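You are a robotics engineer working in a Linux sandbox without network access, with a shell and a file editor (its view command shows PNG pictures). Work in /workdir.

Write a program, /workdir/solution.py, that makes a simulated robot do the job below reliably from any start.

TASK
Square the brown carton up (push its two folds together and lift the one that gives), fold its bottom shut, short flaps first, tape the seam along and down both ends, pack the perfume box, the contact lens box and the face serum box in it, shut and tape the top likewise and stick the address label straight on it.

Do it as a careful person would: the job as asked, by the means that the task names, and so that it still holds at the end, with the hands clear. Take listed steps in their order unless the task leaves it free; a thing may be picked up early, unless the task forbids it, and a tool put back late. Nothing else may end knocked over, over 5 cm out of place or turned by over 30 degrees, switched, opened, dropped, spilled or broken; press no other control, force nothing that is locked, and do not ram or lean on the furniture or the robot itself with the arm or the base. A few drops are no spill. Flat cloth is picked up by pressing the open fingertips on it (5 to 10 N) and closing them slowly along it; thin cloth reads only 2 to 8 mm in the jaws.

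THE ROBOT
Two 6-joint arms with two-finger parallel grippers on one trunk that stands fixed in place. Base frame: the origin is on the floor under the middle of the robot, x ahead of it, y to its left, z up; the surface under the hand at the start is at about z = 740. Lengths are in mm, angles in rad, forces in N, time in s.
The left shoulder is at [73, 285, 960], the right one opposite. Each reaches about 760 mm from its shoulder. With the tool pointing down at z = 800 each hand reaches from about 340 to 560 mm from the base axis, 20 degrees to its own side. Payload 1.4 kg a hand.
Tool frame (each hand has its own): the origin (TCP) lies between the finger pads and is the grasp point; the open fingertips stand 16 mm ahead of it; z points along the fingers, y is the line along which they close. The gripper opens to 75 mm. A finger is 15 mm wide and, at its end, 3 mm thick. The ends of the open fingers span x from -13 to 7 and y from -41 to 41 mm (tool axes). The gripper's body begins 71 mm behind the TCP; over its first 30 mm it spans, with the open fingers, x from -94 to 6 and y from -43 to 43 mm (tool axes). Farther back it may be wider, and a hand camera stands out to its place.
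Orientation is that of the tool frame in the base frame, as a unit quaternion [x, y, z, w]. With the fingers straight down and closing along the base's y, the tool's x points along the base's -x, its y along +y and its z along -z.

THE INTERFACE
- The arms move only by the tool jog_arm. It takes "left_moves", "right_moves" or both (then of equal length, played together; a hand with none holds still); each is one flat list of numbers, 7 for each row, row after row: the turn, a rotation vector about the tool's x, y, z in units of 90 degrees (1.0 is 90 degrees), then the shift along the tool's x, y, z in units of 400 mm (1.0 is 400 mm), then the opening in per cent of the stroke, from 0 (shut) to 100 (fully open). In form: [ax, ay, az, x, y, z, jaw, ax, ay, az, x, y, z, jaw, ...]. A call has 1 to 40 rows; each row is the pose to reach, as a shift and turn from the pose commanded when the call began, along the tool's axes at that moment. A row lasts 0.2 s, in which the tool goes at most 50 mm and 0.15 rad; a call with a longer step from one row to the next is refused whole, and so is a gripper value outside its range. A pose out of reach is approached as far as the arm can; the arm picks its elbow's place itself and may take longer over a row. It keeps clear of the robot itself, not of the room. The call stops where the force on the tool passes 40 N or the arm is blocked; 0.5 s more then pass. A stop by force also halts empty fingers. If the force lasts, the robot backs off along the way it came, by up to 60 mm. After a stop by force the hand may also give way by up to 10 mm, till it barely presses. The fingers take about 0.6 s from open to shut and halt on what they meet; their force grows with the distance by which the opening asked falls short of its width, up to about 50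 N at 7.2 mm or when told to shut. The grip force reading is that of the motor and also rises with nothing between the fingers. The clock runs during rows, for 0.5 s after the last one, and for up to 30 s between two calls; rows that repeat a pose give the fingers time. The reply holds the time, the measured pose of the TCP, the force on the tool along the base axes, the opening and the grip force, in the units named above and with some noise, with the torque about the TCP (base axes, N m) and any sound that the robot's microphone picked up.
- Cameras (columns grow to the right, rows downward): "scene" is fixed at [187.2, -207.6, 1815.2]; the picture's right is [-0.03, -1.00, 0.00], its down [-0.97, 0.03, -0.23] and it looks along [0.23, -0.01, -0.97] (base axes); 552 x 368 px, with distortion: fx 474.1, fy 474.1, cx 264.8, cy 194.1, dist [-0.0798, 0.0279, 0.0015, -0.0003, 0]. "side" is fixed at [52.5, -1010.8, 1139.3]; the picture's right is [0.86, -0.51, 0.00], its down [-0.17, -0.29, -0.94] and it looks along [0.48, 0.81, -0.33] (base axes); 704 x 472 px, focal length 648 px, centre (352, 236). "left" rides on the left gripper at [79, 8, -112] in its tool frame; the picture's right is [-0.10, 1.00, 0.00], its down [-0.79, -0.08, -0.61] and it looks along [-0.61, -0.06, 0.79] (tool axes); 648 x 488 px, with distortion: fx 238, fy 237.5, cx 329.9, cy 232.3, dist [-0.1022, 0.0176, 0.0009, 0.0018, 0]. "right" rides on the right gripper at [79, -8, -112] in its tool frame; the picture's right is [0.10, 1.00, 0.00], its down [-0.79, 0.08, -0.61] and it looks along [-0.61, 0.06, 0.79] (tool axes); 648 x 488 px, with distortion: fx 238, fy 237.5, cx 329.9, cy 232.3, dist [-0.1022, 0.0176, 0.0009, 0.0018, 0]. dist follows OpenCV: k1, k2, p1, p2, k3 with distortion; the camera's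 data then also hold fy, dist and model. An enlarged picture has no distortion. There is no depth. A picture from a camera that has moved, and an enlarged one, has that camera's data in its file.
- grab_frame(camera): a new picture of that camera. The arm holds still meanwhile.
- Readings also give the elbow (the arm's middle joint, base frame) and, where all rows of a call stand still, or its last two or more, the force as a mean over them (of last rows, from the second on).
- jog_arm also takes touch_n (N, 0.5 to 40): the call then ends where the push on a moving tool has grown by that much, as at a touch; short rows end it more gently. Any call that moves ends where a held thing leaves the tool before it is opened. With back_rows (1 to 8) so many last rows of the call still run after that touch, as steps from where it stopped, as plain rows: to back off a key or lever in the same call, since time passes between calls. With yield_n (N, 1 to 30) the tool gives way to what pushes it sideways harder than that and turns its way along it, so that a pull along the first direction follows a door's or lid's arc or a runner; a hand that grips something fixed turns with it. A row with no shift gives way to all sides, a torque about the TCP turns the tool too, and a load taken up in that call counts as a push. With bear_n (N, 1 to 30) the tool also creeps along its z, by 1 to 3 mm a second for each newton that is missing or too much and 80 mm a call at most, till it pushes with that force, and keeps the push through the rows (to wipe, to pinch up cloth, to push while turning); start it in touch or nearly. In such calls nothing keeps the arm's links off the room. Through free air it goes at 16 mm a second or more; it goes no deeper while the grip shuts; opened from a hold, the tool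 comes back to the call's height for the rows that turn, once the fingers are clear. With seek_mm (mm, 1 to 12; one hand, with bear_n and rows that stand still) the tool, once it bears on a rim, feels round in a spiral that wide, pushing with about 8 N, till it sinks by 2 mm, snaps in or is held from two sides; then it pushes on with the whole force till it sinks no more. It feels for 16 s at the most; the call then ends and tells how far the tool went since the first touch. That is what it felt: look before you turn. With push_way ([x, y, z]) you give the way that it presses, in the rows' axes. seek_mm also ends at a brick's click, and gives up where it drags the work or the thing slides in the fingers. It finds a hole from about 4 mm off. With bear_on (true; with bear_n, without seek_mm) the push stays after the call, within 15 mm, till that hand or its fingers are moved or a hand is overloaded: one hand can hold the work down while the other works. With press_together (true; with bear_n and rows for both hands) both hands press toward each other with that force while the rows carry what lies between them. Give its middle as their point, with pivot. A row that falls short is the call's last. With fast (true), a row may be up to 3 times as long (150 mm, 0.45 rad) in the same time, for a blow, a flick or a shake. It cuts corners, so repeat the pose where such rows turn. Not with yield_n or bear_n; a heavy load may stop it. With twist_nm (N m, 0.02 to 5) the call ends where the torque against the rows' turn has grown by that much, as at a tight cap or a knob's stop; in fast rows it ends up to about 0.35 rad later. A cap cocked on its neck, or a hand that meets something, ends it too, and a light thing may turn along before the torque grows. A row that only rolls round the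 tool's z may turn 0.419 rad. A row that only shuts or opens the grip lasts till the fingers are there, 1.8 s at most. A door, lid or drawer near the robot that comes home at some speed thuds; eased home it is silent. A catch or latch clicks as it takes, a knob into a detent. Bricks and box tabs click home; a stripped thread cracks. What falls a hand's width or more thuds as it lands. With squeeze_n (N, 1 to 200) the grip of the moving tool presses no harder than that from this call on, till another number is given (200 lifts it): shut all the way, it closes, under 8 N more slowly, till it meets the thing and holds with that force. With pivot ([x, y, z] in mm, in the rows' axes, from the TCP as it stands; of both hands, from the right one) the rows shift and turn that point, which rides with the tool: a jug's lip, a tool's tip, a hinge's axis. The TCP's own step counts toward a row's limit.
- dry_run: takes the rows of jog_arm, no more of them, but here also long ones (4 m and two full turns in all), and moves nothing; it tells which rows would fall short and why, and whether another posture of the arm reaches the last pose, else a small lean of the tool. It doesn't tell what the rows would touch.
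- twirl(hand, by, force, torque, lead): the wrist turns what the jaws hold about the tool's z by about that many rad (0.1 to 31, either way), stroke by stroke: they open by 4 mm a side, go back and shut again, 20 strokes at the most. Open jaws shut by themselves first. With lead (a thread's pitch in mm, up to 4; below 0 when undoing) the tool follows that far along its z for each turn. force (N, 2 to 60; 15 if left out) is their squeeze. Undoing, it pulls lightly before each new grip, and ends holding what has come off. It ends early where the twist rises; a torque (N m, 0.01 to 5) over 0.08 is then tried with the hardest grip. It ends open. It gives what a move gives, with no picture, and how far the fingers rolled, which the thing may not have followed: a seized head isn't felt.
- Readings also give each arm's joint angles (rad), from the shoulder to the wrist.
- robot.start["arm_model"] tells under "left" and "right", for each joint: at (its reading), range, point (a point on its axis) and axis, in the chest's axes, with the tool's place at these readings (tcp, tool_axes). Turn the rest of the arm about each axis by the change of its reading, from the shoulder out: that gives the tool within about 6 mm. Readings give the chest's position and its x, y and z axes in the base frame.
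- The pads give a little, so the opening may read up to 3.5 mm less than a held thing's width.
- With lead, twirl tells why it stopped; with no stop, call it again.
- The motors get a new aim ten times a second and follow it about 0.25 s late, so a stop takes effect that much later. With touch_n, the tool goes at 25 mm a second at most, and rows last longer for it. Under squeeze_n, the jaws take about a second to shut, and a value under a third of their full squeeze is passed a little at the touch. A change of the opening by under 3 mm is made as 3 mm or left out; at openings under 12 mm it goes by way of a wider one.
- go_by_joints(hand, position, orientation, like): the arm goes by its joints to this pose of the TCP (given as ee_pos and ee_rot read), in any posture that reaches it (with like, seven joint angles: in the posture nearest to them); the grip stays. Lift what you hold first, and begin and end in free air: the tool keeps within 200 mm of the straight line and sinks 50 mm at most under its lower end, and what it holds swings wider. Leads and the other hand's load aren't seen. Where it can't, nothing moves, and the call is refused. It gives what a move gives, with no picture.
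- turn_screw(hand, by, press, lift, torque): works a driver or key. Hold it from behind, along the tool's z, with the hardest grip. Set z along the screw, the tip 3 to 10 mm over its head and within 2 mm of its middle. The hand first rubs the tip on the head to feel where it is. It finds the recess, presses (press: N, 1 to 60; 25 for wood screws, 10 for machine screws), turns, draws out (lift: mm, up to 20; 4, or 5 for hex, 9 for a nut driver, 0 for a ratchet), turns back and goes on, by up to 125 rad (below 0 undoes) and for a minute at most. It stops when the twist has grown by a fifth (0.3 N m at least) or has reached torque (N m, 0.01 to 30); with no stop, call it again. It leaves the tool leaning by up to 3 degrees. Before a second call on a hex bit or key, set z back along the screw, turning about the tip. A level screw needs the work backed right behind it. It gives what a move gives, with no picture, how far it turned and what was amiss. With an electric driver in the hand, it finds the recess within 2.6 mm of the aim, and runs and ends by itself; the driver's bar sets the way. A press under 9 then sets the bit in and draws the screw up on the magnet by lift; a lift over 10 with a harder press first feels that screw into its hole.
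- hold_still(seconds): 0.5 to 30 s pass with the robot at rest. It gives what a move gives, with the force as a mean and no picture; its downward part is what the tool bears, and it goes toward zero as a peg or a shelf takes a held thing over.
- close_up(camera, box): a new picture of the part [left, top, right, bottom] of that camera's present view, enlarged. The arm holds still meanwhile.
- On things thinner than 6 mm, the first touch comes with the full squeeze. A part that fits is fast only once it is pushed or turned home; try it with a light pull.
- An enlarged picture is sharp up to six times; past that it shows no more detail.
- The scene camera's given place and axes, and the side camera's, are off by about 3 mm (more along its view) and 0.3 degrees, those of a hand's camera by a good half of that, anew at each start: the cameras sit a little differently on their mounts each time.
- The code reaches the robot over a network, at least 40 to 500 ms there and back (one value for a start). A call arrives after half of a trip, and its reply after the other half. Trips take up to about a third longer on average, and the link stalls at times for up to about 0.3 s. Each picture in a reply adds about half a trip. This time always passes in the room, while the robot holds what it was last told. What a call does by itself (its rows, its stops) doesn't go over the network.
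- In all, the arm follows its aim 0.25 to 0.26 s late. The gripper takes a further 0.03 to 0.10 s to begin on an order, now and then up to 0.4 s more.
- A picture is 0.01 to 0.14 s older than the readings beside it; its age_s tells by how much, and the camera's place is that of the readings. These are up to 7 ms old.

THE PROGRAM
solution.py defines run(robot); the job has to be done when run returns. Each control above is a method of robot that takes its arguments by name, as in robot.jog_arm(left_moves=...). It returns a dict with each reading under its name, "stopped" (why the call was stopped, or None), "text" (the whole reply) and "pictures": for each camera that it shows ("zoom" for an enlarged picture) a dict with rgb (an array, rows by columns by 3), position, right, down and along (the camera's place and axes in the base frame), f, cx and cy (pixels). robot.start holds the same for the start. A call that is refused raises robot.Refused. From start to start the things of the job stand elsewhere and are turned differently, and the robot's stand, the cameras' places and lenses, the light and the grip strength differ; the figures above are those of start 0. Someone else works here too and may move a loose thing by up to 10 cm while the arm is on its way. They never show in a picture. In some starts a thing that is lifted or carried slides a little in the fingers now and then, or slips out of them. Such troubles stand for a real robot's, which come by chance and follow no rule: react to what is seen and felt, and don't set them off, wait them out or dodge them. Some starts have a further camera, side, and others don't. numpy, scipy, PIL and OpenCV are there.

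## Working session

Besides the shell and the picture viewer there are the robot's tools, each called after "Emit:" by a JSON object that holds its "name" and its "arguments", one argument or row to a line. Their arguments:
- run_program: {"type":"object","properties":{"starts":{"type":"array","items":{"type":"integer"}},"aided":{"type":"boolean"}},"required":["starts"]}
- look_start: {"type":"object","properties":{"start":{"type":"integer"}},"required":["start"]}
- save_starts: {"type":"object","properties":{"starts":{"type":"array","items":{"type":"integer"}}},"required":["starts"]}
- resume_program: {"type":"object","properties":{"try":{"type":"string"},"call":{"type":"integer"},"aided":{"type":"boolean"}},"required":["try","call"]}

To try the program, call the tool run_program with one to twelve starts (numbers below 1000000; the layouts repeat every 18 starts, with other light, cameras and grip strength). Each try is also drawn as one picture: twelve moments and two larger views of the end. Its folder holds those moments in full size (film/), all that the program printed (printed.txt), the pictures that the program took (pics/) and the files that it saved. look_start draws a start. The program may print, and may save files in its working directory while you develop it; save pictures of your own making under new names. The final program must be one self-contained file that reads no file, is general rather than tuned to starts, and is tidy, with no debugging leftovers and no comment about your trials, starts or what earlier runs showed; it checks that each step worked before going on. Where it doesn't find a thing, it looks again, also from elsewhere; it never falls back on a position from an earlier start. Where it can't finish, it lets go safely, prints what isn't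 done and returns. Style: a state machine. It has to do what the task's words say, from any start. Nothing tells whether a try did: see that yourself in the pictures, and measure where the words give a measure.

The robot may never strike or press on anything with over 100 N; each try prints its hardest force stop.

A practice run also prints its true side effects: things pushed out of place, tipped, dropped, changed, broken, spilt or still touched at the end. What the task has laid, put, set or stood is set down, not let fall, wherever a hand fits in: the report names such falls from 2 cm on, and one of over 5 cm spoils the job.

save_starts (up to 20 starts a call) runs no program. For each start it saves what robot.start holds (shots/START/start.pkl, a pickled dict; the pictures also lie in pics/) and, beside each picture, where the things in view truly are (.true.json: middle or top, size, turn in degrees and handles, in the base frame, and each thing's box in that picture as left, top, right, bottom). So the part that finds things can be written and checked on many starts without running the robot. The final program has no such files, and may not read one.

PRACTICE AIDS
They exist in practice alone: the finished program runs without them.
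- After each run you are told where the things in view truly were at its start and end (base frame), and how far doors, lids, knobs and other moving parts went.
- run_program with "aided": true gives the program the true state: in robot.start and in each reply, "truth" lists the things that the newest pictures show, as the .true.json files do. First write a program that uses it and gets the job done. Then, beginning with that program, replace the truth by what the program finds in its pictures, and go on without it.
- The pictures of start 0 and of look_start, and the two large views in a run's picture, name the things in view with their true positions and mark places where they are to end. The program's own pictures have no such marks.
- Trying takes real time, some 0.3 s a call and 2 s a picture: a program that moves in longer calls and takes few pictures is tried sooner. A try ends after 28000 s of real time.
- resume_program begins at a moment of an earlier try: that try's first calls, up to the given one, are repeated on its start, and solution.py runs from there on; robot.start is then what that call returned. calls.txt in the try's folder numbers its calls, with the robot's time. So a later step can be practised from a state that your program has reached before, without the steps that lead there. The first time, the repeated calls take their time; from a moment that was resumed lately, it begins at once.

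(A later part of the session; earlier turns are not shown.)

```bash
cd /workdir && ls && wc -l dev/*.py && grep -n "table_front\|self\.front" dev/*.py
```

```text
__pycache__
dev
final.py
final_a.py
final_b.py
log.txt
mc.sh
mk.sh
pics
runs
shots
solution.py
start0
strips.py
sub.py
v.py
verify.py
   320 dev/arms.py
    68 dev/body.py
   216 dev/cam.py
    97 dev/carton.py
   125 dev/eyes.py
   110 dev/fake.py
    37 dev/flat.py
   199 dev/fold.py
   155 dev/gun.py
   644 dev/job.py
   131 dev/kin.py
    50 dev/lab.py
   127 dev/label.py
     2 dev/main.py
    88 dev/moves.py
   179 dev/pack.py
    88 dev/rig.py
   157 dev/sight.py
   191 dev/square.py
   215 dev/tape.py
    92 dev/things.py
   197 dev/turn.py
  3488 total
dev/fake.py:43:    edges=table_edges(v)+drift[:2]+N_(4,4);G['table_front']=lambda v:edges[0];G['HANDLE_GAP']=(-1,80);G['fit_gun']=lambda v,g,*a:(g,1);G['fit_grip']=lambda v,g,*a:(g,1);G['fit_good']=lambda v,n,b:(b,1)
dev/job.py:55:        self.K = self.G = self.L = self.front = None
dev/job.py:83:        if self.front is None:
dev/job.py:170:        return self.front - min(T[0, 3] - np.abs(T[0, :3]) @ half for T, half in K.panels())
dev/job.py:245:        goal, _ = best((M for M in goals if M[0, 3] > self.front + 80 and M[1, 3] < GUN_LEFT + 5), lambda M: least(
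dev/job.py:297:            return least(lambda: S[0, 3] - self.front - 60, lambda: min(clearance(box_balls(M, half), boxes) for M in (midway, S)) + 4,
dev/job.py:356:        self.front = table_front(self.eyes.look("scene"))
dev/job.py:621:        if self.front is None:
dev/things.py:28:def table_front(view):
```

```bash
cd /workdir && cat dev/things.py
```

```text
# ---------------------------------------------------------------- the table, the goods and the label in pictures

GOODS = {"face serum box": (GREEN, vec(92, 34, 34)), "contact lens box": (BLUE, vec(96, 44, 26)),
         "perfume box": (PINK, vec(88, 46, 36))}
# The label's frame: origin in its middle, x along it away from the end that overhangs its feeder, z up.
LABEL_HALF, LABEL_LEVEL, FEEDER = vec(50, 30), 815.0, (vec(33, 0, -37.5), vec(60, 59, 37.5))


def shows(view, mask, points):
    """The share of the points in view that lie in a mask, and the share that are in view."""
    px = view.project(points)
    px = px[view.inside(px, 1)].round().astype(int)
    if view.hidden is not None:
        px = px[~view.hidden[px[:, 1], px[:, 0]]]
    return mask[px[:, 1], px[:, 0]].sum() / max(len(px), 1), len(px) / len(points)


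def face(T, x0, x1, y0, y1, z):
    """Points on a rectangle of a thing."""
    return apply(T, [(x, y, z) for x in np.linspace(x0, x1, 12) for y in np.linspace(y0, y1, 7)])


def bare_table(view):
    return (np.linalg.norm(view.chroma, axis=2) < 0.09) & (view.grey > 0.74)


def table_front(view):
    """The x of the table's front edge."""
    plan = Plan(view, TABLE, 4.0, (120, -700), (700, 560))
    bare = (plan.of(bare_table(view)) > 0.5) & plan.seen
    bare = cv2.morphologyEx(bare.astype(np.uint8), cv2.MORPH_OPEN, np.ones((4, 4), np.uint8))
    _, labels, stats, _ = cv2.connectedComponentsWithStats(bare)
    bare = stats[labels, 4] * (labels > 0) > 500
    return plan.origin[0] + plan.step * np.percentile(bare.argmax(1)[bare.any(1)], 25)


def guess_good(view, name, floor=TABLE, low=(150, -480), high=(720, 520)):
    """A box's pose and half sizes, roughly."""
    colour, size = GOODS[name]
    mask, (a, b) = view.mask(colour), size[:2] / 2
    parts = [(mask, oblong(-a, a, -b, b), 1.6), (mask, oblong(-a - 20, a + 20, -b - 20, b + 20), -1.2)]
    B, value = Plan(view, floor + size[2] * 0.7, 2.5, low, high).match(parts, np.arange(0, 180, 6) * DEG)
    whole = shows(view, mask, face(B, -a, a, -b, b, size[2]))[1] > 0.95
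    return (pose(B[:3, :3], (*B[:2, 3], floor + size[2] / 2)), size / 2) if value > 0.3 and whole else None


def fit_good(view, name, box):
    """The box as it lies, on its broad side or on its narrow one, and the share of its outline that was found."""
    colour, size = GOODS[name]
    floor, fits = box[0][2, 3] - box[1][2], []
    for half, bonus in ((size / 2, 0.1), (size[[0, 2, 1]] / 2, 0)):
        B = pose(box[0][:3, :3], (*box[0][:2, 3], floor + half[2]))
        edges = box_edges(np.zeros(3), half, apply(inv(B), view.T[:3, 3]), 3.0)
        x, share, _ = fit_edges(view, edges, view.tint(colour), lambda x: inv(slid(B, x)) @ view.T, (1, 1, 0.02), (24, 12, 6, 4), 0.08)
        fits.append((share + bonus, (slid(B, x), half), share))
    return max(fits, key=lambda fit: fit[0])[1:]


def coloured(view, colour, T, half):
    """The share of a box, as far as it is in view, that the picture shows in a hue; small print on it doesn't count."""
    mask = cv2.morphologyEx((view.tint(colour) > 0.35 * view.grey).astype(np.uint8), cv2.MORPH_CLOSE, np.ones((15, 15)))
    a, b, c = half - 3
    return shows(view, mask, np.vstack([face(T, -a, a, -b, b, z) for z in (-c, 0, c)]))[0]


def guess_label(view):
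    """The label on its dark feeder, roughly."""
    dark, white = view.grey < 0.42, (view.grey > 0.6) & (np.linalg.norm(view.chroma, axis=2) < 0.15)
    parts = [(dark, oblong(-22, 88, 36, 54), 0.3), (dark, oblong(-22, 88, -54, -36), 0.3), (dark, oblong(56, 88, -54, 54), 0.3),
             (white, oblong(-46, 46, -26, 26), 0.5)]
    L, value = Plan(view, LABEL_LEVEL, 3.0, (300, -350), (780, 420)).match(parts, np.arange(-72, 73, 4) * DEG)
    return shifted(L, (LABEL_LEVEL - TABLE) * Z) if value > 1.1 else None


def fit_label(view, L, image, outline):
    """The label's pose from some of its outline, and the share of that which was found."""
    points, along = edge_points([(*corner, 0) for corner in outline], 2.5)
    x, share, _ = fit_edges(view, (points, along, np.cross(along, Z)), image, lambda x: inv(slid(L, x)) @ view.T,
                            (1, 1, 0.02), (16, 8, 4), 0.15)
    return slid(L, x), share


def fit_fed_label(view, L):
    """As fit_label, from the edges that stand out against the feeder."""
    a, b = LABEL_HALF
    solid = cv2.morphologyEx(view.grey, cv2.MORPH_CLOSE, np.ones((7, 7), np.uint8))
    return fit_label(view, L, solid, ((-15, -b), (a, -b), (a, b), (-15, b)))


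def feeder_box(L):
    return L @ pose(np.eye(3), FEEDER[0]), FEEDER[1]
```

```bash
cd /workdir && cat dev/job.py
```

```text
# ---------------------------------------------------------------- the job

# Where the carton may stand for each kind of work, as (x, y, yaw), the likelier places first.
FLAT_PLACES = choices((380, 350, 410, 320, 440, 300), (-183, -210, -155, -240, -125, -275, -300), (8, 0, 16))
SHORT_PLACES = choices((380, 360, 400, 340, 420, 320), (-140, -120, -160, -100, -185), (-8, -13, -3, 4))
LONG_PLACES = choices((380, 400, 360, 420, 340), (-200, -170, -230, -260, -290), (-8, -2, -13, 5))
TAPING_PLACES = choices((385, 365, 405, 345, 425, 445, 325, 465), (-140, -170, -110, -200, -80, -235), (43, 48, 38))
LYING_PLACES = choices((420, 395, 445, 370, 470, 345), (-140, -110, -175, -210, -80, -245), (0, 12, -12, -25))
PACKING_PLACES = choices((370, 350, 390, 330, 410, 310), (-80, -55, -110, -30), (-30, -38, -22, -46))
LABEL_PLACES = choices((380, 350, 410, 320), (-150, -260, 20, -300), (28, 15, 5, 42, -10))
SPOTS = choices((170, 215, 260, 143, 305, 238, 350), (330, 280, 385, 235, 440, 495, 360), (0, 30, -30, 60, 90, -60))
LOOKOUTS = ((LEFT, (380, 170)), (RIGHT, (420, -450)), (RIGHT, (400, -180)), (LEFT, (400, -20)))
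WORK_LEFT, GUN_LEFT, TRIES, STRIPS = 90.0, -475.0, 6, 4


def best(candidates, spare, enough=2.0):
    """The first candidate with enough room, else the one with most, and that room. The demand eases as the search goes on."""
    top = None, -np.inf
    for n, candidate in enumerate(candidates):
        value = spare(candidate)
        if value > top[1]:
            top = candidate, value
        if top[1] >= enough - min(0.08 * n, 4):
            break
    return top


def least(*spares):
    """The least of some rooms, which are worked out only as long as there is hope."""
    value = np.inf
    for spare in spares:
        value = min(value, spare())
        if value < -8:
            break
    return value


def offset(A, B):
    """How far a thing of the carton's size moves between two poses."""
    return np.dot(apart(A, B), (1, 150))


def near(K):
    """Places round the one that the carton has."""
    return choices(K.middle[0] + vec(0, -20, 20, -40, 40), K.middle[1] + vec(0, 30, -30, 60), K.yaw + vec(0, -10, 10, -20))


class Job:
    """The state machine. Each state looks at the work, does one step if that is needed, and returns the next state."""

    def __init__(self, robot):
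        self.robot, self.arms = robot, Arms(robot)
        self.eyes = Eyes(robot, self.arms)
        self.K = self.G = self.L = self.front = None
        self.beyond = [block(900, -210, 0, (500, 540, 400))]
        self.uncalibrated, self.goods, self.inside, self.taped = list(HANDS), {}, [], {}
        self.gun_home = self.gun_taken = self.grip = self.good_held = self.pinch = self.label_held = self.brought = None
        self.labelled, self.tidied, self.counts = False, False, Counter()
        # A fit to a picture that shows too little ends in an error of arithmetic.
        self.faults = Trouble, robot.Refused, ValueError, IndexError, cv2.error

    def run(self):
        state = self.find_flat
        while state:
            try:
                state = state()
            except self.faults as trouble:
                state = self.recover(state, trouble)
        print(f"Not done: {self.undone()}." if self.undone() else "The carton is packed, taped and labelled.")

    def attempt(self, what, tries=TRIES):
        """Counts a try, and tells how many went before it."""
        self.counts[what] += 1
        if self.counts[what] > tries:
            raise Spent(f"I didn't manage to {what}")
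        return self.counts[what] - 1

    # -------- knowing where things are

    def around(self, *but):
        """What hands and carton keep clear of."""
        if self.front is None:
            return self.beyond + [block(500, 0, 0, (700, 1600, 80))]
        things = dict(self.goods, gun=gun_box(self.G), feeder=feeder_box(self.L), label=(self.L, vec(*LABEL_HALF, 3)))
        return self.beyond + [box for name, box in things.items() if name not in but]

    def everything(self, *but):
        return self.around(*but) + (self.K.panels() if self.K else [])

    def park(self):
        """Takes both hands out of the scene camera's way, the one with the shorter way first if it can."""
        arms = self.arms
        far = {h: apart(arms.aim(h), arms.park[h])[0] for h in HANDS}
        away = sorted((h for h in HANDS if far[h] > 30), key=far.get)
        for hand in away[:-1]:
            with suppress(Trouble):
                arms.travel(hand, arms.park[hand], self.everything(), guarded=False)
                away.remove(hand)
        for hand in away[::-1]:
            arms.travel(hand, arms.park[hand], self.everything(), guarded=False)

    def views(self):
        """Pictures to search in: the scene camera's, then the hand cameras' from several places."""
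        self.park()
        yield self.eyes.look("scene")
        for hand, (x, y) in LOOKOUTS:
            with suppress(Trouble):
                self.eyes.go_looking(hand, vec(x, y, TABLE), -Z, (330, 280), self.everything())
                view = self.eyes.look(hand)
                self.park()
                yield view

    def find(self, what, guess):
        for view in self.views():
            found = guess(view)
            if found is not None:
                return view, found
        raise Trouble(f"I can't find the {what}")

    def see_flat(self):
        view, C = self.find("flat carton", guess_flat)
        C, share = fit_flat(self.eyes.closer(view, apply(C, (75, 0, 10)), 190), C)
        if share < 0.4:
            raise Trouble("the flat carton's edges aren't clear")
        self.K = opened(C)
        self.eyes.note_backdrop(self.K)
        note("flat", C[:2, 3], self.K.yaw, share)

    def see_gun(self):
        view, G = self.find("tape gun", guess_gun)
        fitted, share = fit_gun(self.eyes.closer(view, apply(G, (0, 0, 30)), 160), G)
        self.G = fitted if share > 0.3 else G

    def see_label(self):
        view, L = self.find("address label", guess_label)
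        fitted, share = fit_fed_label(self.eyes.closer(view, L[:3, 3], 90), L)
        self.L = fitted if share > 0.4 else L

    def see_good(self, name):
        view, box = self.find(name, lambda view: guess_good(view, name))
        fitted, share = fit_good(self.eyes.closer(view, box[0][:3, 3], 90), name, box)
        self.goods[name] = fitted if share > 0.4 else box

    def see(self, skew=0, flaps=0):
        """Finds the opened carton again; its skew and its upper flaps may be off by about so many degrees."""
        def fit(M):
            return fit_carton(sight, M, (15, 15, 6, skew, *(flaps * (M.flaps[M.upper] < 80 * DEG) * (not M.lying))))

        self.park()
        K = self.K
        for wide in (False, False, True, False, True):
            sight = self.eyes.sight(K.middle + 30 * Z)
            before, (K, _) = K, max(map(fit, rough_cartons(sight, self.K) if wide else [K]), key=lambda found: found[1])
            N = unfolded(sight, K)
            K = K if N is K else fit(N)[0]
            note("seen", describe(K), sight.agreement(K))
            if sight.agreement(K) > 0.7 and apart(K.T, before.T)[0] < 40:
                self.K = K
                return sight
        raise Trouble("I can't make out how the carton stands")

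    def guard(self):
        if displaced(self.eyes.sight(self.K.middle + 30 * Z), self.K):
            raise Trouble("the carton has been moved")

    # -------- choosing and reaching places

    def overhang(self, K):
        return self.front - min(T[0, 3] - np.abs(T[0, :3]) @ half for T, half in K.panels())

    def stands(self, K):
        """Whether the carton is on the table, but for its flaps or a corner, and clear of the other things."""
        allowed = 60 if K.lying else 50 if abs(K.yaw) > 30 else 25 if K.upper == LID else -8
        return self.overhang(K) < allowed and carton_room(K, self.around()) > 10

    def place(self, K, places, *spares, enough=2.0):
        """The carton at the place that has most room by all these measures, and that room."""
        candidates = sorted(filter(self.stands, (K.moved(*place) for place in places)), key=lambda N: not N.lying and self.overhang(N) > 25)
        N, room = best(candidates, lambda N: least(*[partial(spare, N) for spare in spares]), enough)
        note("place", N and describe(N), room)
        if N is None:
            raise Trouble("no room for the carton")
        return N, room

    def carrier(self):
        """How the standing carton is moved, and the room for that: by a flap while it is empty and one is upright."""
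        by_flap = not self.inside and self.K.flaps[self.K.upper][self.K.facing(-self.K.far)] < 20 * DEG
        return (carry_by_flap, flap_spare) if by_flap else (carry, carry_spare)

    def bring(self, places, spare):
        """Moves the standing carton to one of the places, unless it has room enough where it is."""
        if spare(self.K) < (-4 if self.brought is places else 0):
            goal, room = self.place(self.K, places, spare, lambda N: self.carrier()[1](self.arms, N, N, self.around()))
            self.carry_to(goal, spare, room)
            self.brought = places

    def stage(self, goal, way_spare):
        """The goal if the carton can be taken there in one go, else a place on the way."""
        arms, K, boxes = self.arms, self.K, self.around()
        (x, y, _), (dx, dy, _), turn = goal.middle, K.middle - goal.middle, K.yaw - goal.yaw
        stages = choices(x + vec(0, -20, dx / 2, -40, dx), y + vec(0, dy / 2, dy), goal.yaw + turn * vec(0, 0.5, 0.75, 1))
        stages = [goal] + [N for N in (K.moved(*stage) for stage in stages[1:]) if offset(N.T, K.T) > 25 and self.stands(N)]
        return best(stages, lambda N: least(lambda: way_spare(arms, K, N, boxes),
                                            lambda: max(way_spare(arms, N, goal, boxes), -3) + 1), 0)[0]

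    def carry_to(self, goal, spare, room):
        """Takes the standing carton toward the goal, in several goes if need be, till it has about the room that it would have there."""
        for goes in range(6):
            if spare(self.K) >= min(room - 2, 0) - 1.5 * max(goes - 1, 0) or offset(self.K.T, goal.T) < 8:
                return
            move, way_spare = self.carrier()
            N = self.stage(goal, way_spare)
            move(self.arms, self.K, N, self.around())
            self.K = N
            self.see(10 * (not self.taped), 8)
        raise Trouble("the carton didn't get to its place")

    def stand(self, places, spare):
        """Stands the lying carton up: at one of the places if a hand can take it there, else about where it lies."""
        arms, K, boxes = self.arms, self.K, self.around()
        reach = partial(flap_spare, arms, K, boxes=boxes)
        N, _ = self.place(tumbled(K), places, reach, spare)
        if reach(N) < -2:
            N, _ = self.place(tumbled(K), near(K), reach)
        carry_by_flap(arms, K, N, boxes)
        self.K = N
        self.see(10 * (not self.taped), 10)

    def ready_gun(self):
        """Turns the gun so that it can be taken for taping, and moves it out of the carton's way."""
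        for _ in range(4):
            away = np.inf if self.gun_taken is None else offset(self.G, self.gun_taken)
            if gun_spare(self.arms, self.G, self.everything("gun")) >= (-4 if away < 25 else 0) and self.G[1, 3] < GUN_LEFT + 15:
                return
            if away < 40:
                self.gun_taken = None
            self.shove(self.better_for_gun() if self.gun_taken is None else self.gun_taken)
        raise Trouble("the tape gun didn't come to lie well")

    def better_for_gun(self):
        arms, G, boxes = self.arms, self.G, self.everything("gun")
        moves = choices((0, -25, -50, 25, -80), (0, -25, -50, 30, 60, 100), (0, 10, 18, 26, 34, 42, 50, -15, -35))
        goals = [slid(G, (dx, min(0, GUN_LEFT - G[1, 3]) + dy, turn * DEG + 1e-9)) for dx, dy, turn in moves]
        goal, _ = best((M for M in goals if M[0, 3] > self.front + 80 and M[1, 3] < GUN_LEFT + 5), lambda M: least(
            lambda: gun_spare(arms, M, boxes) - 4,
            lambda: min(clearance(carried(inv(blend(G, M, s)), GUN_BALLS), boxes) for s in (0.5, 1)) - 6,
            lambda: shove_posture(arms, G, M, boxes).spare - 2))
        if goal is None:
            raise Trouble("no room for the tape gun")
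        note("gun goal", difference(G, goal)[2] / DEG, goal[:2, 3] - G[:2, 3])
        return goal

    def shove(self, goal):
        """Moves the gun to the goal, or as far toward it as one grip allows."""
        arms, G, boxes = self.arms, self.G, self.everything("gun")
        self.G, _ = best([blend(G, goal, s) for s in (1, 0.75, 0.5, 0.3)], lambda M: shove_posture(arms, G, M, boxes).spare, 0.5)
        lay = shove_gun(arms, self.eyes, G, self.G, boxes)
        self.gun_home = lay if self.gun_home is None else self.gun_home
        self.see_gun()

    def put_aside(self, name):
        """Moves a box to a free spot left of the work, where the hand can take it again."""
        arms, (B, half), boxes = self.arms, self.goods[name], self.everything(name)
        spots = [block(x, y, (yaw + end) * DEG + 1e-9, 2 * half)[0] for y, x, yaw in SPOTS for end in (0, 180)]

        def free(view, bare, S):
            ground = face(S, -half[0] - 8, half[0] + 8, -half[1] - 8, half[1] + 8, -half[2])
            return (ground[:, 1].min() > WORK_LEFT + 20 and np.prod(shows(view, bare, ground)) > 0.9
                    and clearance(box_balls(S, half), boxes) > 23)

        def spare(hand, grips, S):
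            return least(lambda: good_posture(arms, [S], half, boxes).spare - 4,
                         lambda: good_posture(arms, [B, S], half, boxes, hand, grips).spare - 1)

        ways = [(min(good_posture(arms, [B], half, boxes, hand, grips).spare, 6), hand, grips)
                for grips, hand in product((LEVEL_GRIP, ROLLED_GRIP), HANDS)]
        ways = sorted((way for way in ways if way[0] >= TIGHT + 1), key=lambda way: -way[0])
        for view in islice(self.views(), 2):
            open_spots = list(filter(partial(free, view, bare_table(view)), spots))
            for at_box, hand, grips in ways:
                S, room = best(open_spots, partial(spare, hand, grips), min(2, at_box - 1))
                note("aside", name, hand, grips[0], S is not None and S[:2, 3], room)
                if room >= min(-1, at_box - 1.5):
                    self.take(name, hand, good_posture(arms, [B, S], half, boxes, hand, grips))
                    self.goods[name] = S, half
                    return self.set_down()
        self.push_free(name)

    def push_free(self, name):
        """Pushes a box that the fingers can't get round along its length, to where it lies freer."""
        arms, (B, half), boxes = self.arms, self.goods[name], self.everything(name)

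        def spare(option):
            hand, far = option
            midway, S = (shifted(B, s * far * B[:3, 0]) for s in (0.5, 1))
            return least(lambda: S[0, 3] - self.front - 60, lambda: min(clearance(box_balls(M, half), boxes) for M in (midway, S)) + 4,
                         lambda: push_posture(arms, hand, B, half, far, boxes).spare,
                         lambda: max(good_posture(arms, [S], half, boxes, h, LEVEL_GRIP).spare for h in HANDS) - 2)

        (hand, far), room = best(choices(HANDS, (50, -50, 80, -80, 110, -110, 140, -140)), spare)
        note("push", name, hand, far, room)
        if room < TIGHT:
            raise Trouble(f"no room to move the {name}")
        push_box(arms, hand, (B, half), far, boxes)
        self.goods[name] = shifted(B, far * B[:3, 0]), half

    def take(self, name, hand, posture):
        at = need(posture, f"take the {name}")
        self.good_held = name, hand, at
        with trying(self.arms, hand, at):
            self.goods[name] = pick(self.arms, self.eyes, hand, name, self.goods[name], at, self.everything(name))

    def set_down(self):
        name, hand, at = self.good_held
        set_aside(self.arms, hand, at, *self.goods[name], self.everything(name))
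        self.good_held = None

    # -------- the states

    def find_flat(self):
        self.attempt("find the carton")
        self.see_flat()
        far = max(T[0, 3] + np.abs(T[0, :3]) @ half for T, half in self.K.panels())
        self.beyond = [block(max(far + 10, 600) + 250, -210, 0, (500, 540, 400))]
        return self.calibrate

    def calibrate(self):
        """Finds each arm's offsets from its camera's pictures of the flat carton."""
        if not self.uncalibrated:
            return self.survey
        arms, eyes, hand = self.arms, self.eyes, self.uncalibrated[0]
        self.attempt(f"calibrate the {hand} arm", 4)
        C, sights, arms.fix[hand] = flat_frame(self.K), [], np.zeros(9)
        for T in eyes.viewpoints(hand, apply(C, (75, 0, 10)), self.around()):
            with suppress(Trouble):
                arms.travel(hand, T, self.around())
                view = eyes.look(hand)
                seen, share, normal = fit_camera(view, C)
                if share > 0.3:
                    sights.append((view.raw, seen, normal))
                    misfits = eyes.calibrate(hand, sights)
        self.see_flat()
        far, turn = apart(C, flat_frame(self.K))
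        note("calibrated", hand, len(sights), sights and misfits, far)
        if far < 3 and turn < DEG and len(sights) >= 4 and np.sort(misfits)[3] < 8:
            self.uncalibrated.remove(hand)
        return self.calibrate

    def survey(self):
        self.attempt("find all things")
        self.see_gun()
        self.see_label()
        for name in GOODS:
            self.see_good(name)
        self.front = table_front(self.eyes.look("scene"))
        self.arms.guard = self.guard
        return self.clear_table

    def clear_table(self):
        """Moves the boxes and the gun out of the carton's way."""
        for name, (B, half) in self.goods.items():
            if B[1, 3] - np.abs(B[1, :3]) @ half < WORK_LEFT:
                self.attempt(f"move the {name} aside")
                self.put_aside(name)
                self.see_good(name)
                return self.clear_table
        self.ready_gun()
        return self.lay_ready

    def lay_ready(self):
        """Slides the flat carton to where it can be squared and stood up."""
        self.see_flat()
        arms, K, boxes = self.arms, self.K, self.around()

        def standing_spare(N):
            squared = opened(flat_frame(N), 85)
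            return flap_spare(arms, squared, tumbled(squared), boxes)

        spares = lambda N: squaring_spare(arms, N, boxes), standing_spare
        here = least(*[partial(spare, K) for spare in spares])
        if here >= 0:
            return self.square
        goal, room = self.place(K, FLAT_PLACES, *spares, lambda N: max(sliding_spare(arms, K, N, boxes) + 5, 3), enough=7)
        if here >= min(room, 0) - 2 * self.counts["slide the carton"]:
            return self.square
        self.attempt("slide the carton")
        N = self.stage(goal, sliding_spare)
        slide(arms, K, N, boxes)
        self.K = N
        return self.lay_ready

    def square(self):
        self.attempt("square the carton")
        Squarer(self.arms, self.K, self.around()).square()
        self.K = opened(flat_frame(self.K), 85)
        self.see(skew=20)
        return self.stand_up

    def stand_up(self):
        if not self.K.lying:
            return self.fold_shorts
        self.attempt("stand the carton up")
        self.stand(SHORT_PLACES, lambda N: shorts_spare(self.arms, N, self.around()))
        return self.stand_up

    def fold_shorts(self):
        arms, boxes = self.arms, self.around()
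        for hand in (RIGHT, LEFT):
            K = self.K
            if K.flaps[K.upper][K.facing(SIDE[hand] * K.left)] < 60 * DEG:
                failures = self.attempt(f"fold the {hand} short flap of the {END_NAMES[K.upper]}")
                self.bring(SHORT_PLACES, lambda N: shorts_spare(arms, N, boxes) + 3)
                fold_shorts(arms, self.K, hand, boxes, failures)
                self.K.skew = np.pi / 2
                self.see(6 * (not self.taped), 10)
                return self.fold_shorts
        return self.fold_longs

    def fold_longs(self):
        arms, boxes = self.arms, self.around()
        for side, name in ((-1, "near"), (1, "far")):
            K = self.K
            if K.flaps[K.upper][K.facing(side * K.far)] < HALF_SHUT * DEG:
                self.attempt(f"fold the {name} long flap of the {END_NAMES[K.upper]}", 4)
                self.bring(LONG_PLACES, lambda N: longs_spare(arms, N, boxes))
                fold_long(arms, self.K, self.K.facing(side * self.K.far), boxes)
                self.see(4 * (not self.taped), 10)
                return self.fold_longs
        return self.tape

    def tape(self):
        arms, end = self.arms, self.K.upper
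        self.attempt(f"tape the {END_NAMES[end]}", 9)
        self.K.flaps[end][::2] = np.minimum(self.K.flaps[end][::2], (GABLE + 10) * DEG)
        self.bring(TAPING_PLACES, lambda N: taping_spare(arms, N, self.around("gun")))
        self.see_gun()
        self.ready_gun()
        self.grip = TAPING_GRIP
        self.G, self.grip = take_gun(arms, self.eyes, self.G, self.everything("gun"))
        self.gun_taken, self.gun_home = self.G, self.G if self.gun_home is None else self.gun_home
        if slid_in_hand(self.grip):
            raise Trouble("the tape gun has slid in the fingers")
        self.K.skew = np.pi / 2
        taper = Taper(arms, self.eyes, self.K, self.grip, self.around("gun"))
        try:
            taper.lay()
        finally:
            self.grip = taper.grip
        self.counts["strips", end] += 1
        return self.check_tape

    def return_gun(self):
        put_gun(self.arms, self.eyes, self.G, self.grip, self.everything("gun"))
        self.grip = None

    def see_tail(self, hand):
        """The share of tape on the end wall at that hand's side, in a list that is empty if the wall can't be seen."""
        for _ in range(2):
            with suppress(Trouble):
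                return [tail_taped(self.eyes, self.K, hand, self.everything())]
            self.park()
        print(f"I couldn't get a look at the tape on the {hand} end wall.")
        return []

    def check_tape(self):
        self.attempt("see the tape", 16)
        if self.grip is not None:
            self.return_gun()
        view = self.see().view
        K = self.K
        shares = [seam_taped(view, K), *[share for hand in HANDS for share in self.see_tail(hand)]]
        note("tape", *shares)
        if min(shares) < 0.7 and self.counts["strips", K.upper] < STRIPS:
            print(f"The tape on the {END_NAMES[K.upper]} isn't whole; I lay another strip.")
            return self.tape
        self.taped[K.upper] = min(shares) >= 0.7
        return self.turn_over if K.upper == BOTTOM else self.peel_label

    def turn_over(self):
        """Lays the carton on a long wall, and stands it on its bottom by a lid flap."""
        arms, K, boxes = self.arms, self.K, self.around()
        if K.upper == LID and not K.lying:
            return self.pack
        tries = self.attempt("turn the carton over", 8)
        if K.lying:
            self.stand(PACKING_PLACES, lambda N: packing_spare(arms, N, boxes))
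            return self.turn_over

        def spare(M, N):
            return least(lambda: carry_spare(arms, M, N, boxes), lambda: flap_spare(arms, N, tumbled(N), boxes))

        N, room = self.place(tumbled(K), LYING_PLACES + near(K), partial(spare, K))
        if room < -1 and tries < 3:
            goal, more = self.place(tumbled(K), LYING_PLACES, lambda N: spare(K.moved(*N.middle[:2], N.yaw), N))
            if more > room + 2:
                self.carry_to(K.moved(*goal.middle[:2], goal.yaw), lambda M: spare(M, goal), more)
                return self.turn_over
        carry(arms, K, N, boxes)
        self.K = N
        self.see()
        return self.turn_over

    def pack(self):
        arms = self.arms
        name = next((name for name in GOODS if name not in self.inside), None)
        self.see(flaps=8)
        if name is None:
            return self.fold_shorts
        failures = self.attempt(f"pack the {name}", 7)
        self.bring(PACKING_PLACES, lambda N: packing_spare(arms, N, self.around()))
        if failures > 0 and len(self.inside) == 2 or failures > 1 and self.inside:
            make_room(arms, self.K, self.around())
        self.see_good(name)
        B, half = self.goods[name]
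        posture = good_posture(arms, [B], half, self.everything(name))
        if posture.spare < 2:
            self.put_aside(name)
            return self.pack
        self.take(name, LEFT, posture)
        put_in(arms, self.K, self.goods[name][1], LANES[len(self.inside)], self.around(name), failures > 3)
        self.good_held = None
        self.look_inside()
        return self.pack

    def look_inside(self):
        """Notes the boxes that the left hand's camera sees in the carton."""
        self.arms.grip(LEFT, 48, squeeze_n=200)
        self.arms.travel(LEFT, in_carton(self.K, MIDDLE_LANE, OVER_CARTON), self.everything(), keep=10, guarded=False)
        for name in packed(self.eyes.look(LEFT), self.K):
            if name not in self.inside:
                self.inside.append(name)
                del self.goods[name]
        note("inside", self.inside)

    def peel_label(self):
        arms = self.arms
        failures = self.attempt("peel the label off")
        if self.pinch and guess_label(next(self.views())) is None:
            print("The label has come away on the fingers.")
            arms.grip(self.pinch[0], 0)
            self.label_held = self.pinch
            return self.stick_label
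        self.see_label()
        L, boxes = self.L, self.around("feeder", "label")

        def spare(hand, N):
            return labelling_spare(arms, L, N, hand, boxes)

        self.bring(LABEL_PLACES, lambda N: best(HANDS, lambda hand: spare(hand, N))[1])
        hand, _ = best(HANDS, lambda hand: spare(hand, self.K), 0)
        self.pinch = hand, need(label_posture(arms, L, self.K, hand, boxes), "take the label")
        peel(arms, self.eyes, *self.pinch, L, self.everything("label"), min(failures, 3))
        self.label_held = self.pinch
        return self.stick_label

    def stick_label(self):
        self.attempt("stick the label on", 3)
        hand, at = self.label_held
        lay_label(self.arms, hand, at, self.K, self.around("label"))
        self.label_held = self.pinch = None
        self.see()
        slant = label_slant(self.eyes.zoom(self.K.middle + HALF[1] * Z, 120), self.K, hand)
        note("slant", slant)
        if slant is None:
            return self.peel_label
        self.labelled = slant < 8
        return self.tidy

    def tidy(self):
        """Puts the gun back as it lay, and takes the hands away."""
        self.attempt("put the tape gun back")
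        self.see_gun()
        far, turn = apart(self.G, self.gun_home)
        if far > 20 or turn > 12 * DEG:
            self.shove(self.gun_home)
            return self.tidy
        self.park()
        self.tidied = True
        return None

    # -------- trouble

    def let_go(self, anywhere):
        """Puts down what the hands hold, but for the label, and draws them back."""
        arms = self.arms
        for hand in HANDS:
            if anywhere and arms.load[hand] is not None and arms.gap(hand) > 15:
                with suppress(Trouble):
                    arms.lower(hand, [shifted(arms.aim(hand), -down * Z) for down in range(10, 300, 10)])
                arms.load[hand] = None
        if self.grip is not None and arms.load[RIGHT] is not None:
            arms.back_off(LEFT)
            arms.back_off(RIGHT, Z)
            self.return_gun()
        if self.good_held and arms.load[self.good_held[1]] is not None and arms.gap(self.good_held[1]) > 15:
            self.set_down()
        self.grip = self.good_held = None
        for hand in HANDS:
            if not self.label_held or self.label_held[0] != hand:
                arms.load[hand] = None
                if arms.gap(hand) > 0.6:
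                    arms.grip(hand, max(arms.gap(hand) + 12, 30), squeeze_n=200)
                arms.back_off(hand)
        self.park()

    def recover(self, state, trouble):
        """Lets go, looks at everything anew, and tells which state to go on with."""
        print(f"{state.__name__}: {trouble}")
        note("TROUBLE", state.__name__, trouble)
        for anywhere in (False, False, True, True):
            with suppress(*self.faults):
                self.let_go(anywhere)
                if isinstance(trouble, Spent) or self.counts["trouble"] > 20:
                    break
                self.counts["trouble"] += 1
                return self.look_anew(state)
        return None

    def look_anew(self, state):
        if self.front is None:
            return self.find_flat
        if state in (self.clear_table, self.lay_ready, self.square):
            state = self.clear_table
            self.see_flat()
        else:
            self.see(8 * (not self.taped), 25)
        if state == self.pack:
            with suppress(Trouble):
                self.look_inside()
        with suppress(Trouble):
            self.see_gun()
        for name in list(self.goods):
            self.see_good(name)
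        return state

    def undone(self):
        steps = [("taping the bottom", self.taped.get(BOTTOM)), *[(f"packing the {name}", name in self.inside) for name in GOODS],
                 ("taping the top", self.taped.get(LID)), ("the label", self.labelled), ("putting the tape gun back", self.tidied)]
        return ", ".join(step for step, done in steps if not done)


def run(robot):
    Job(robot).run()
```

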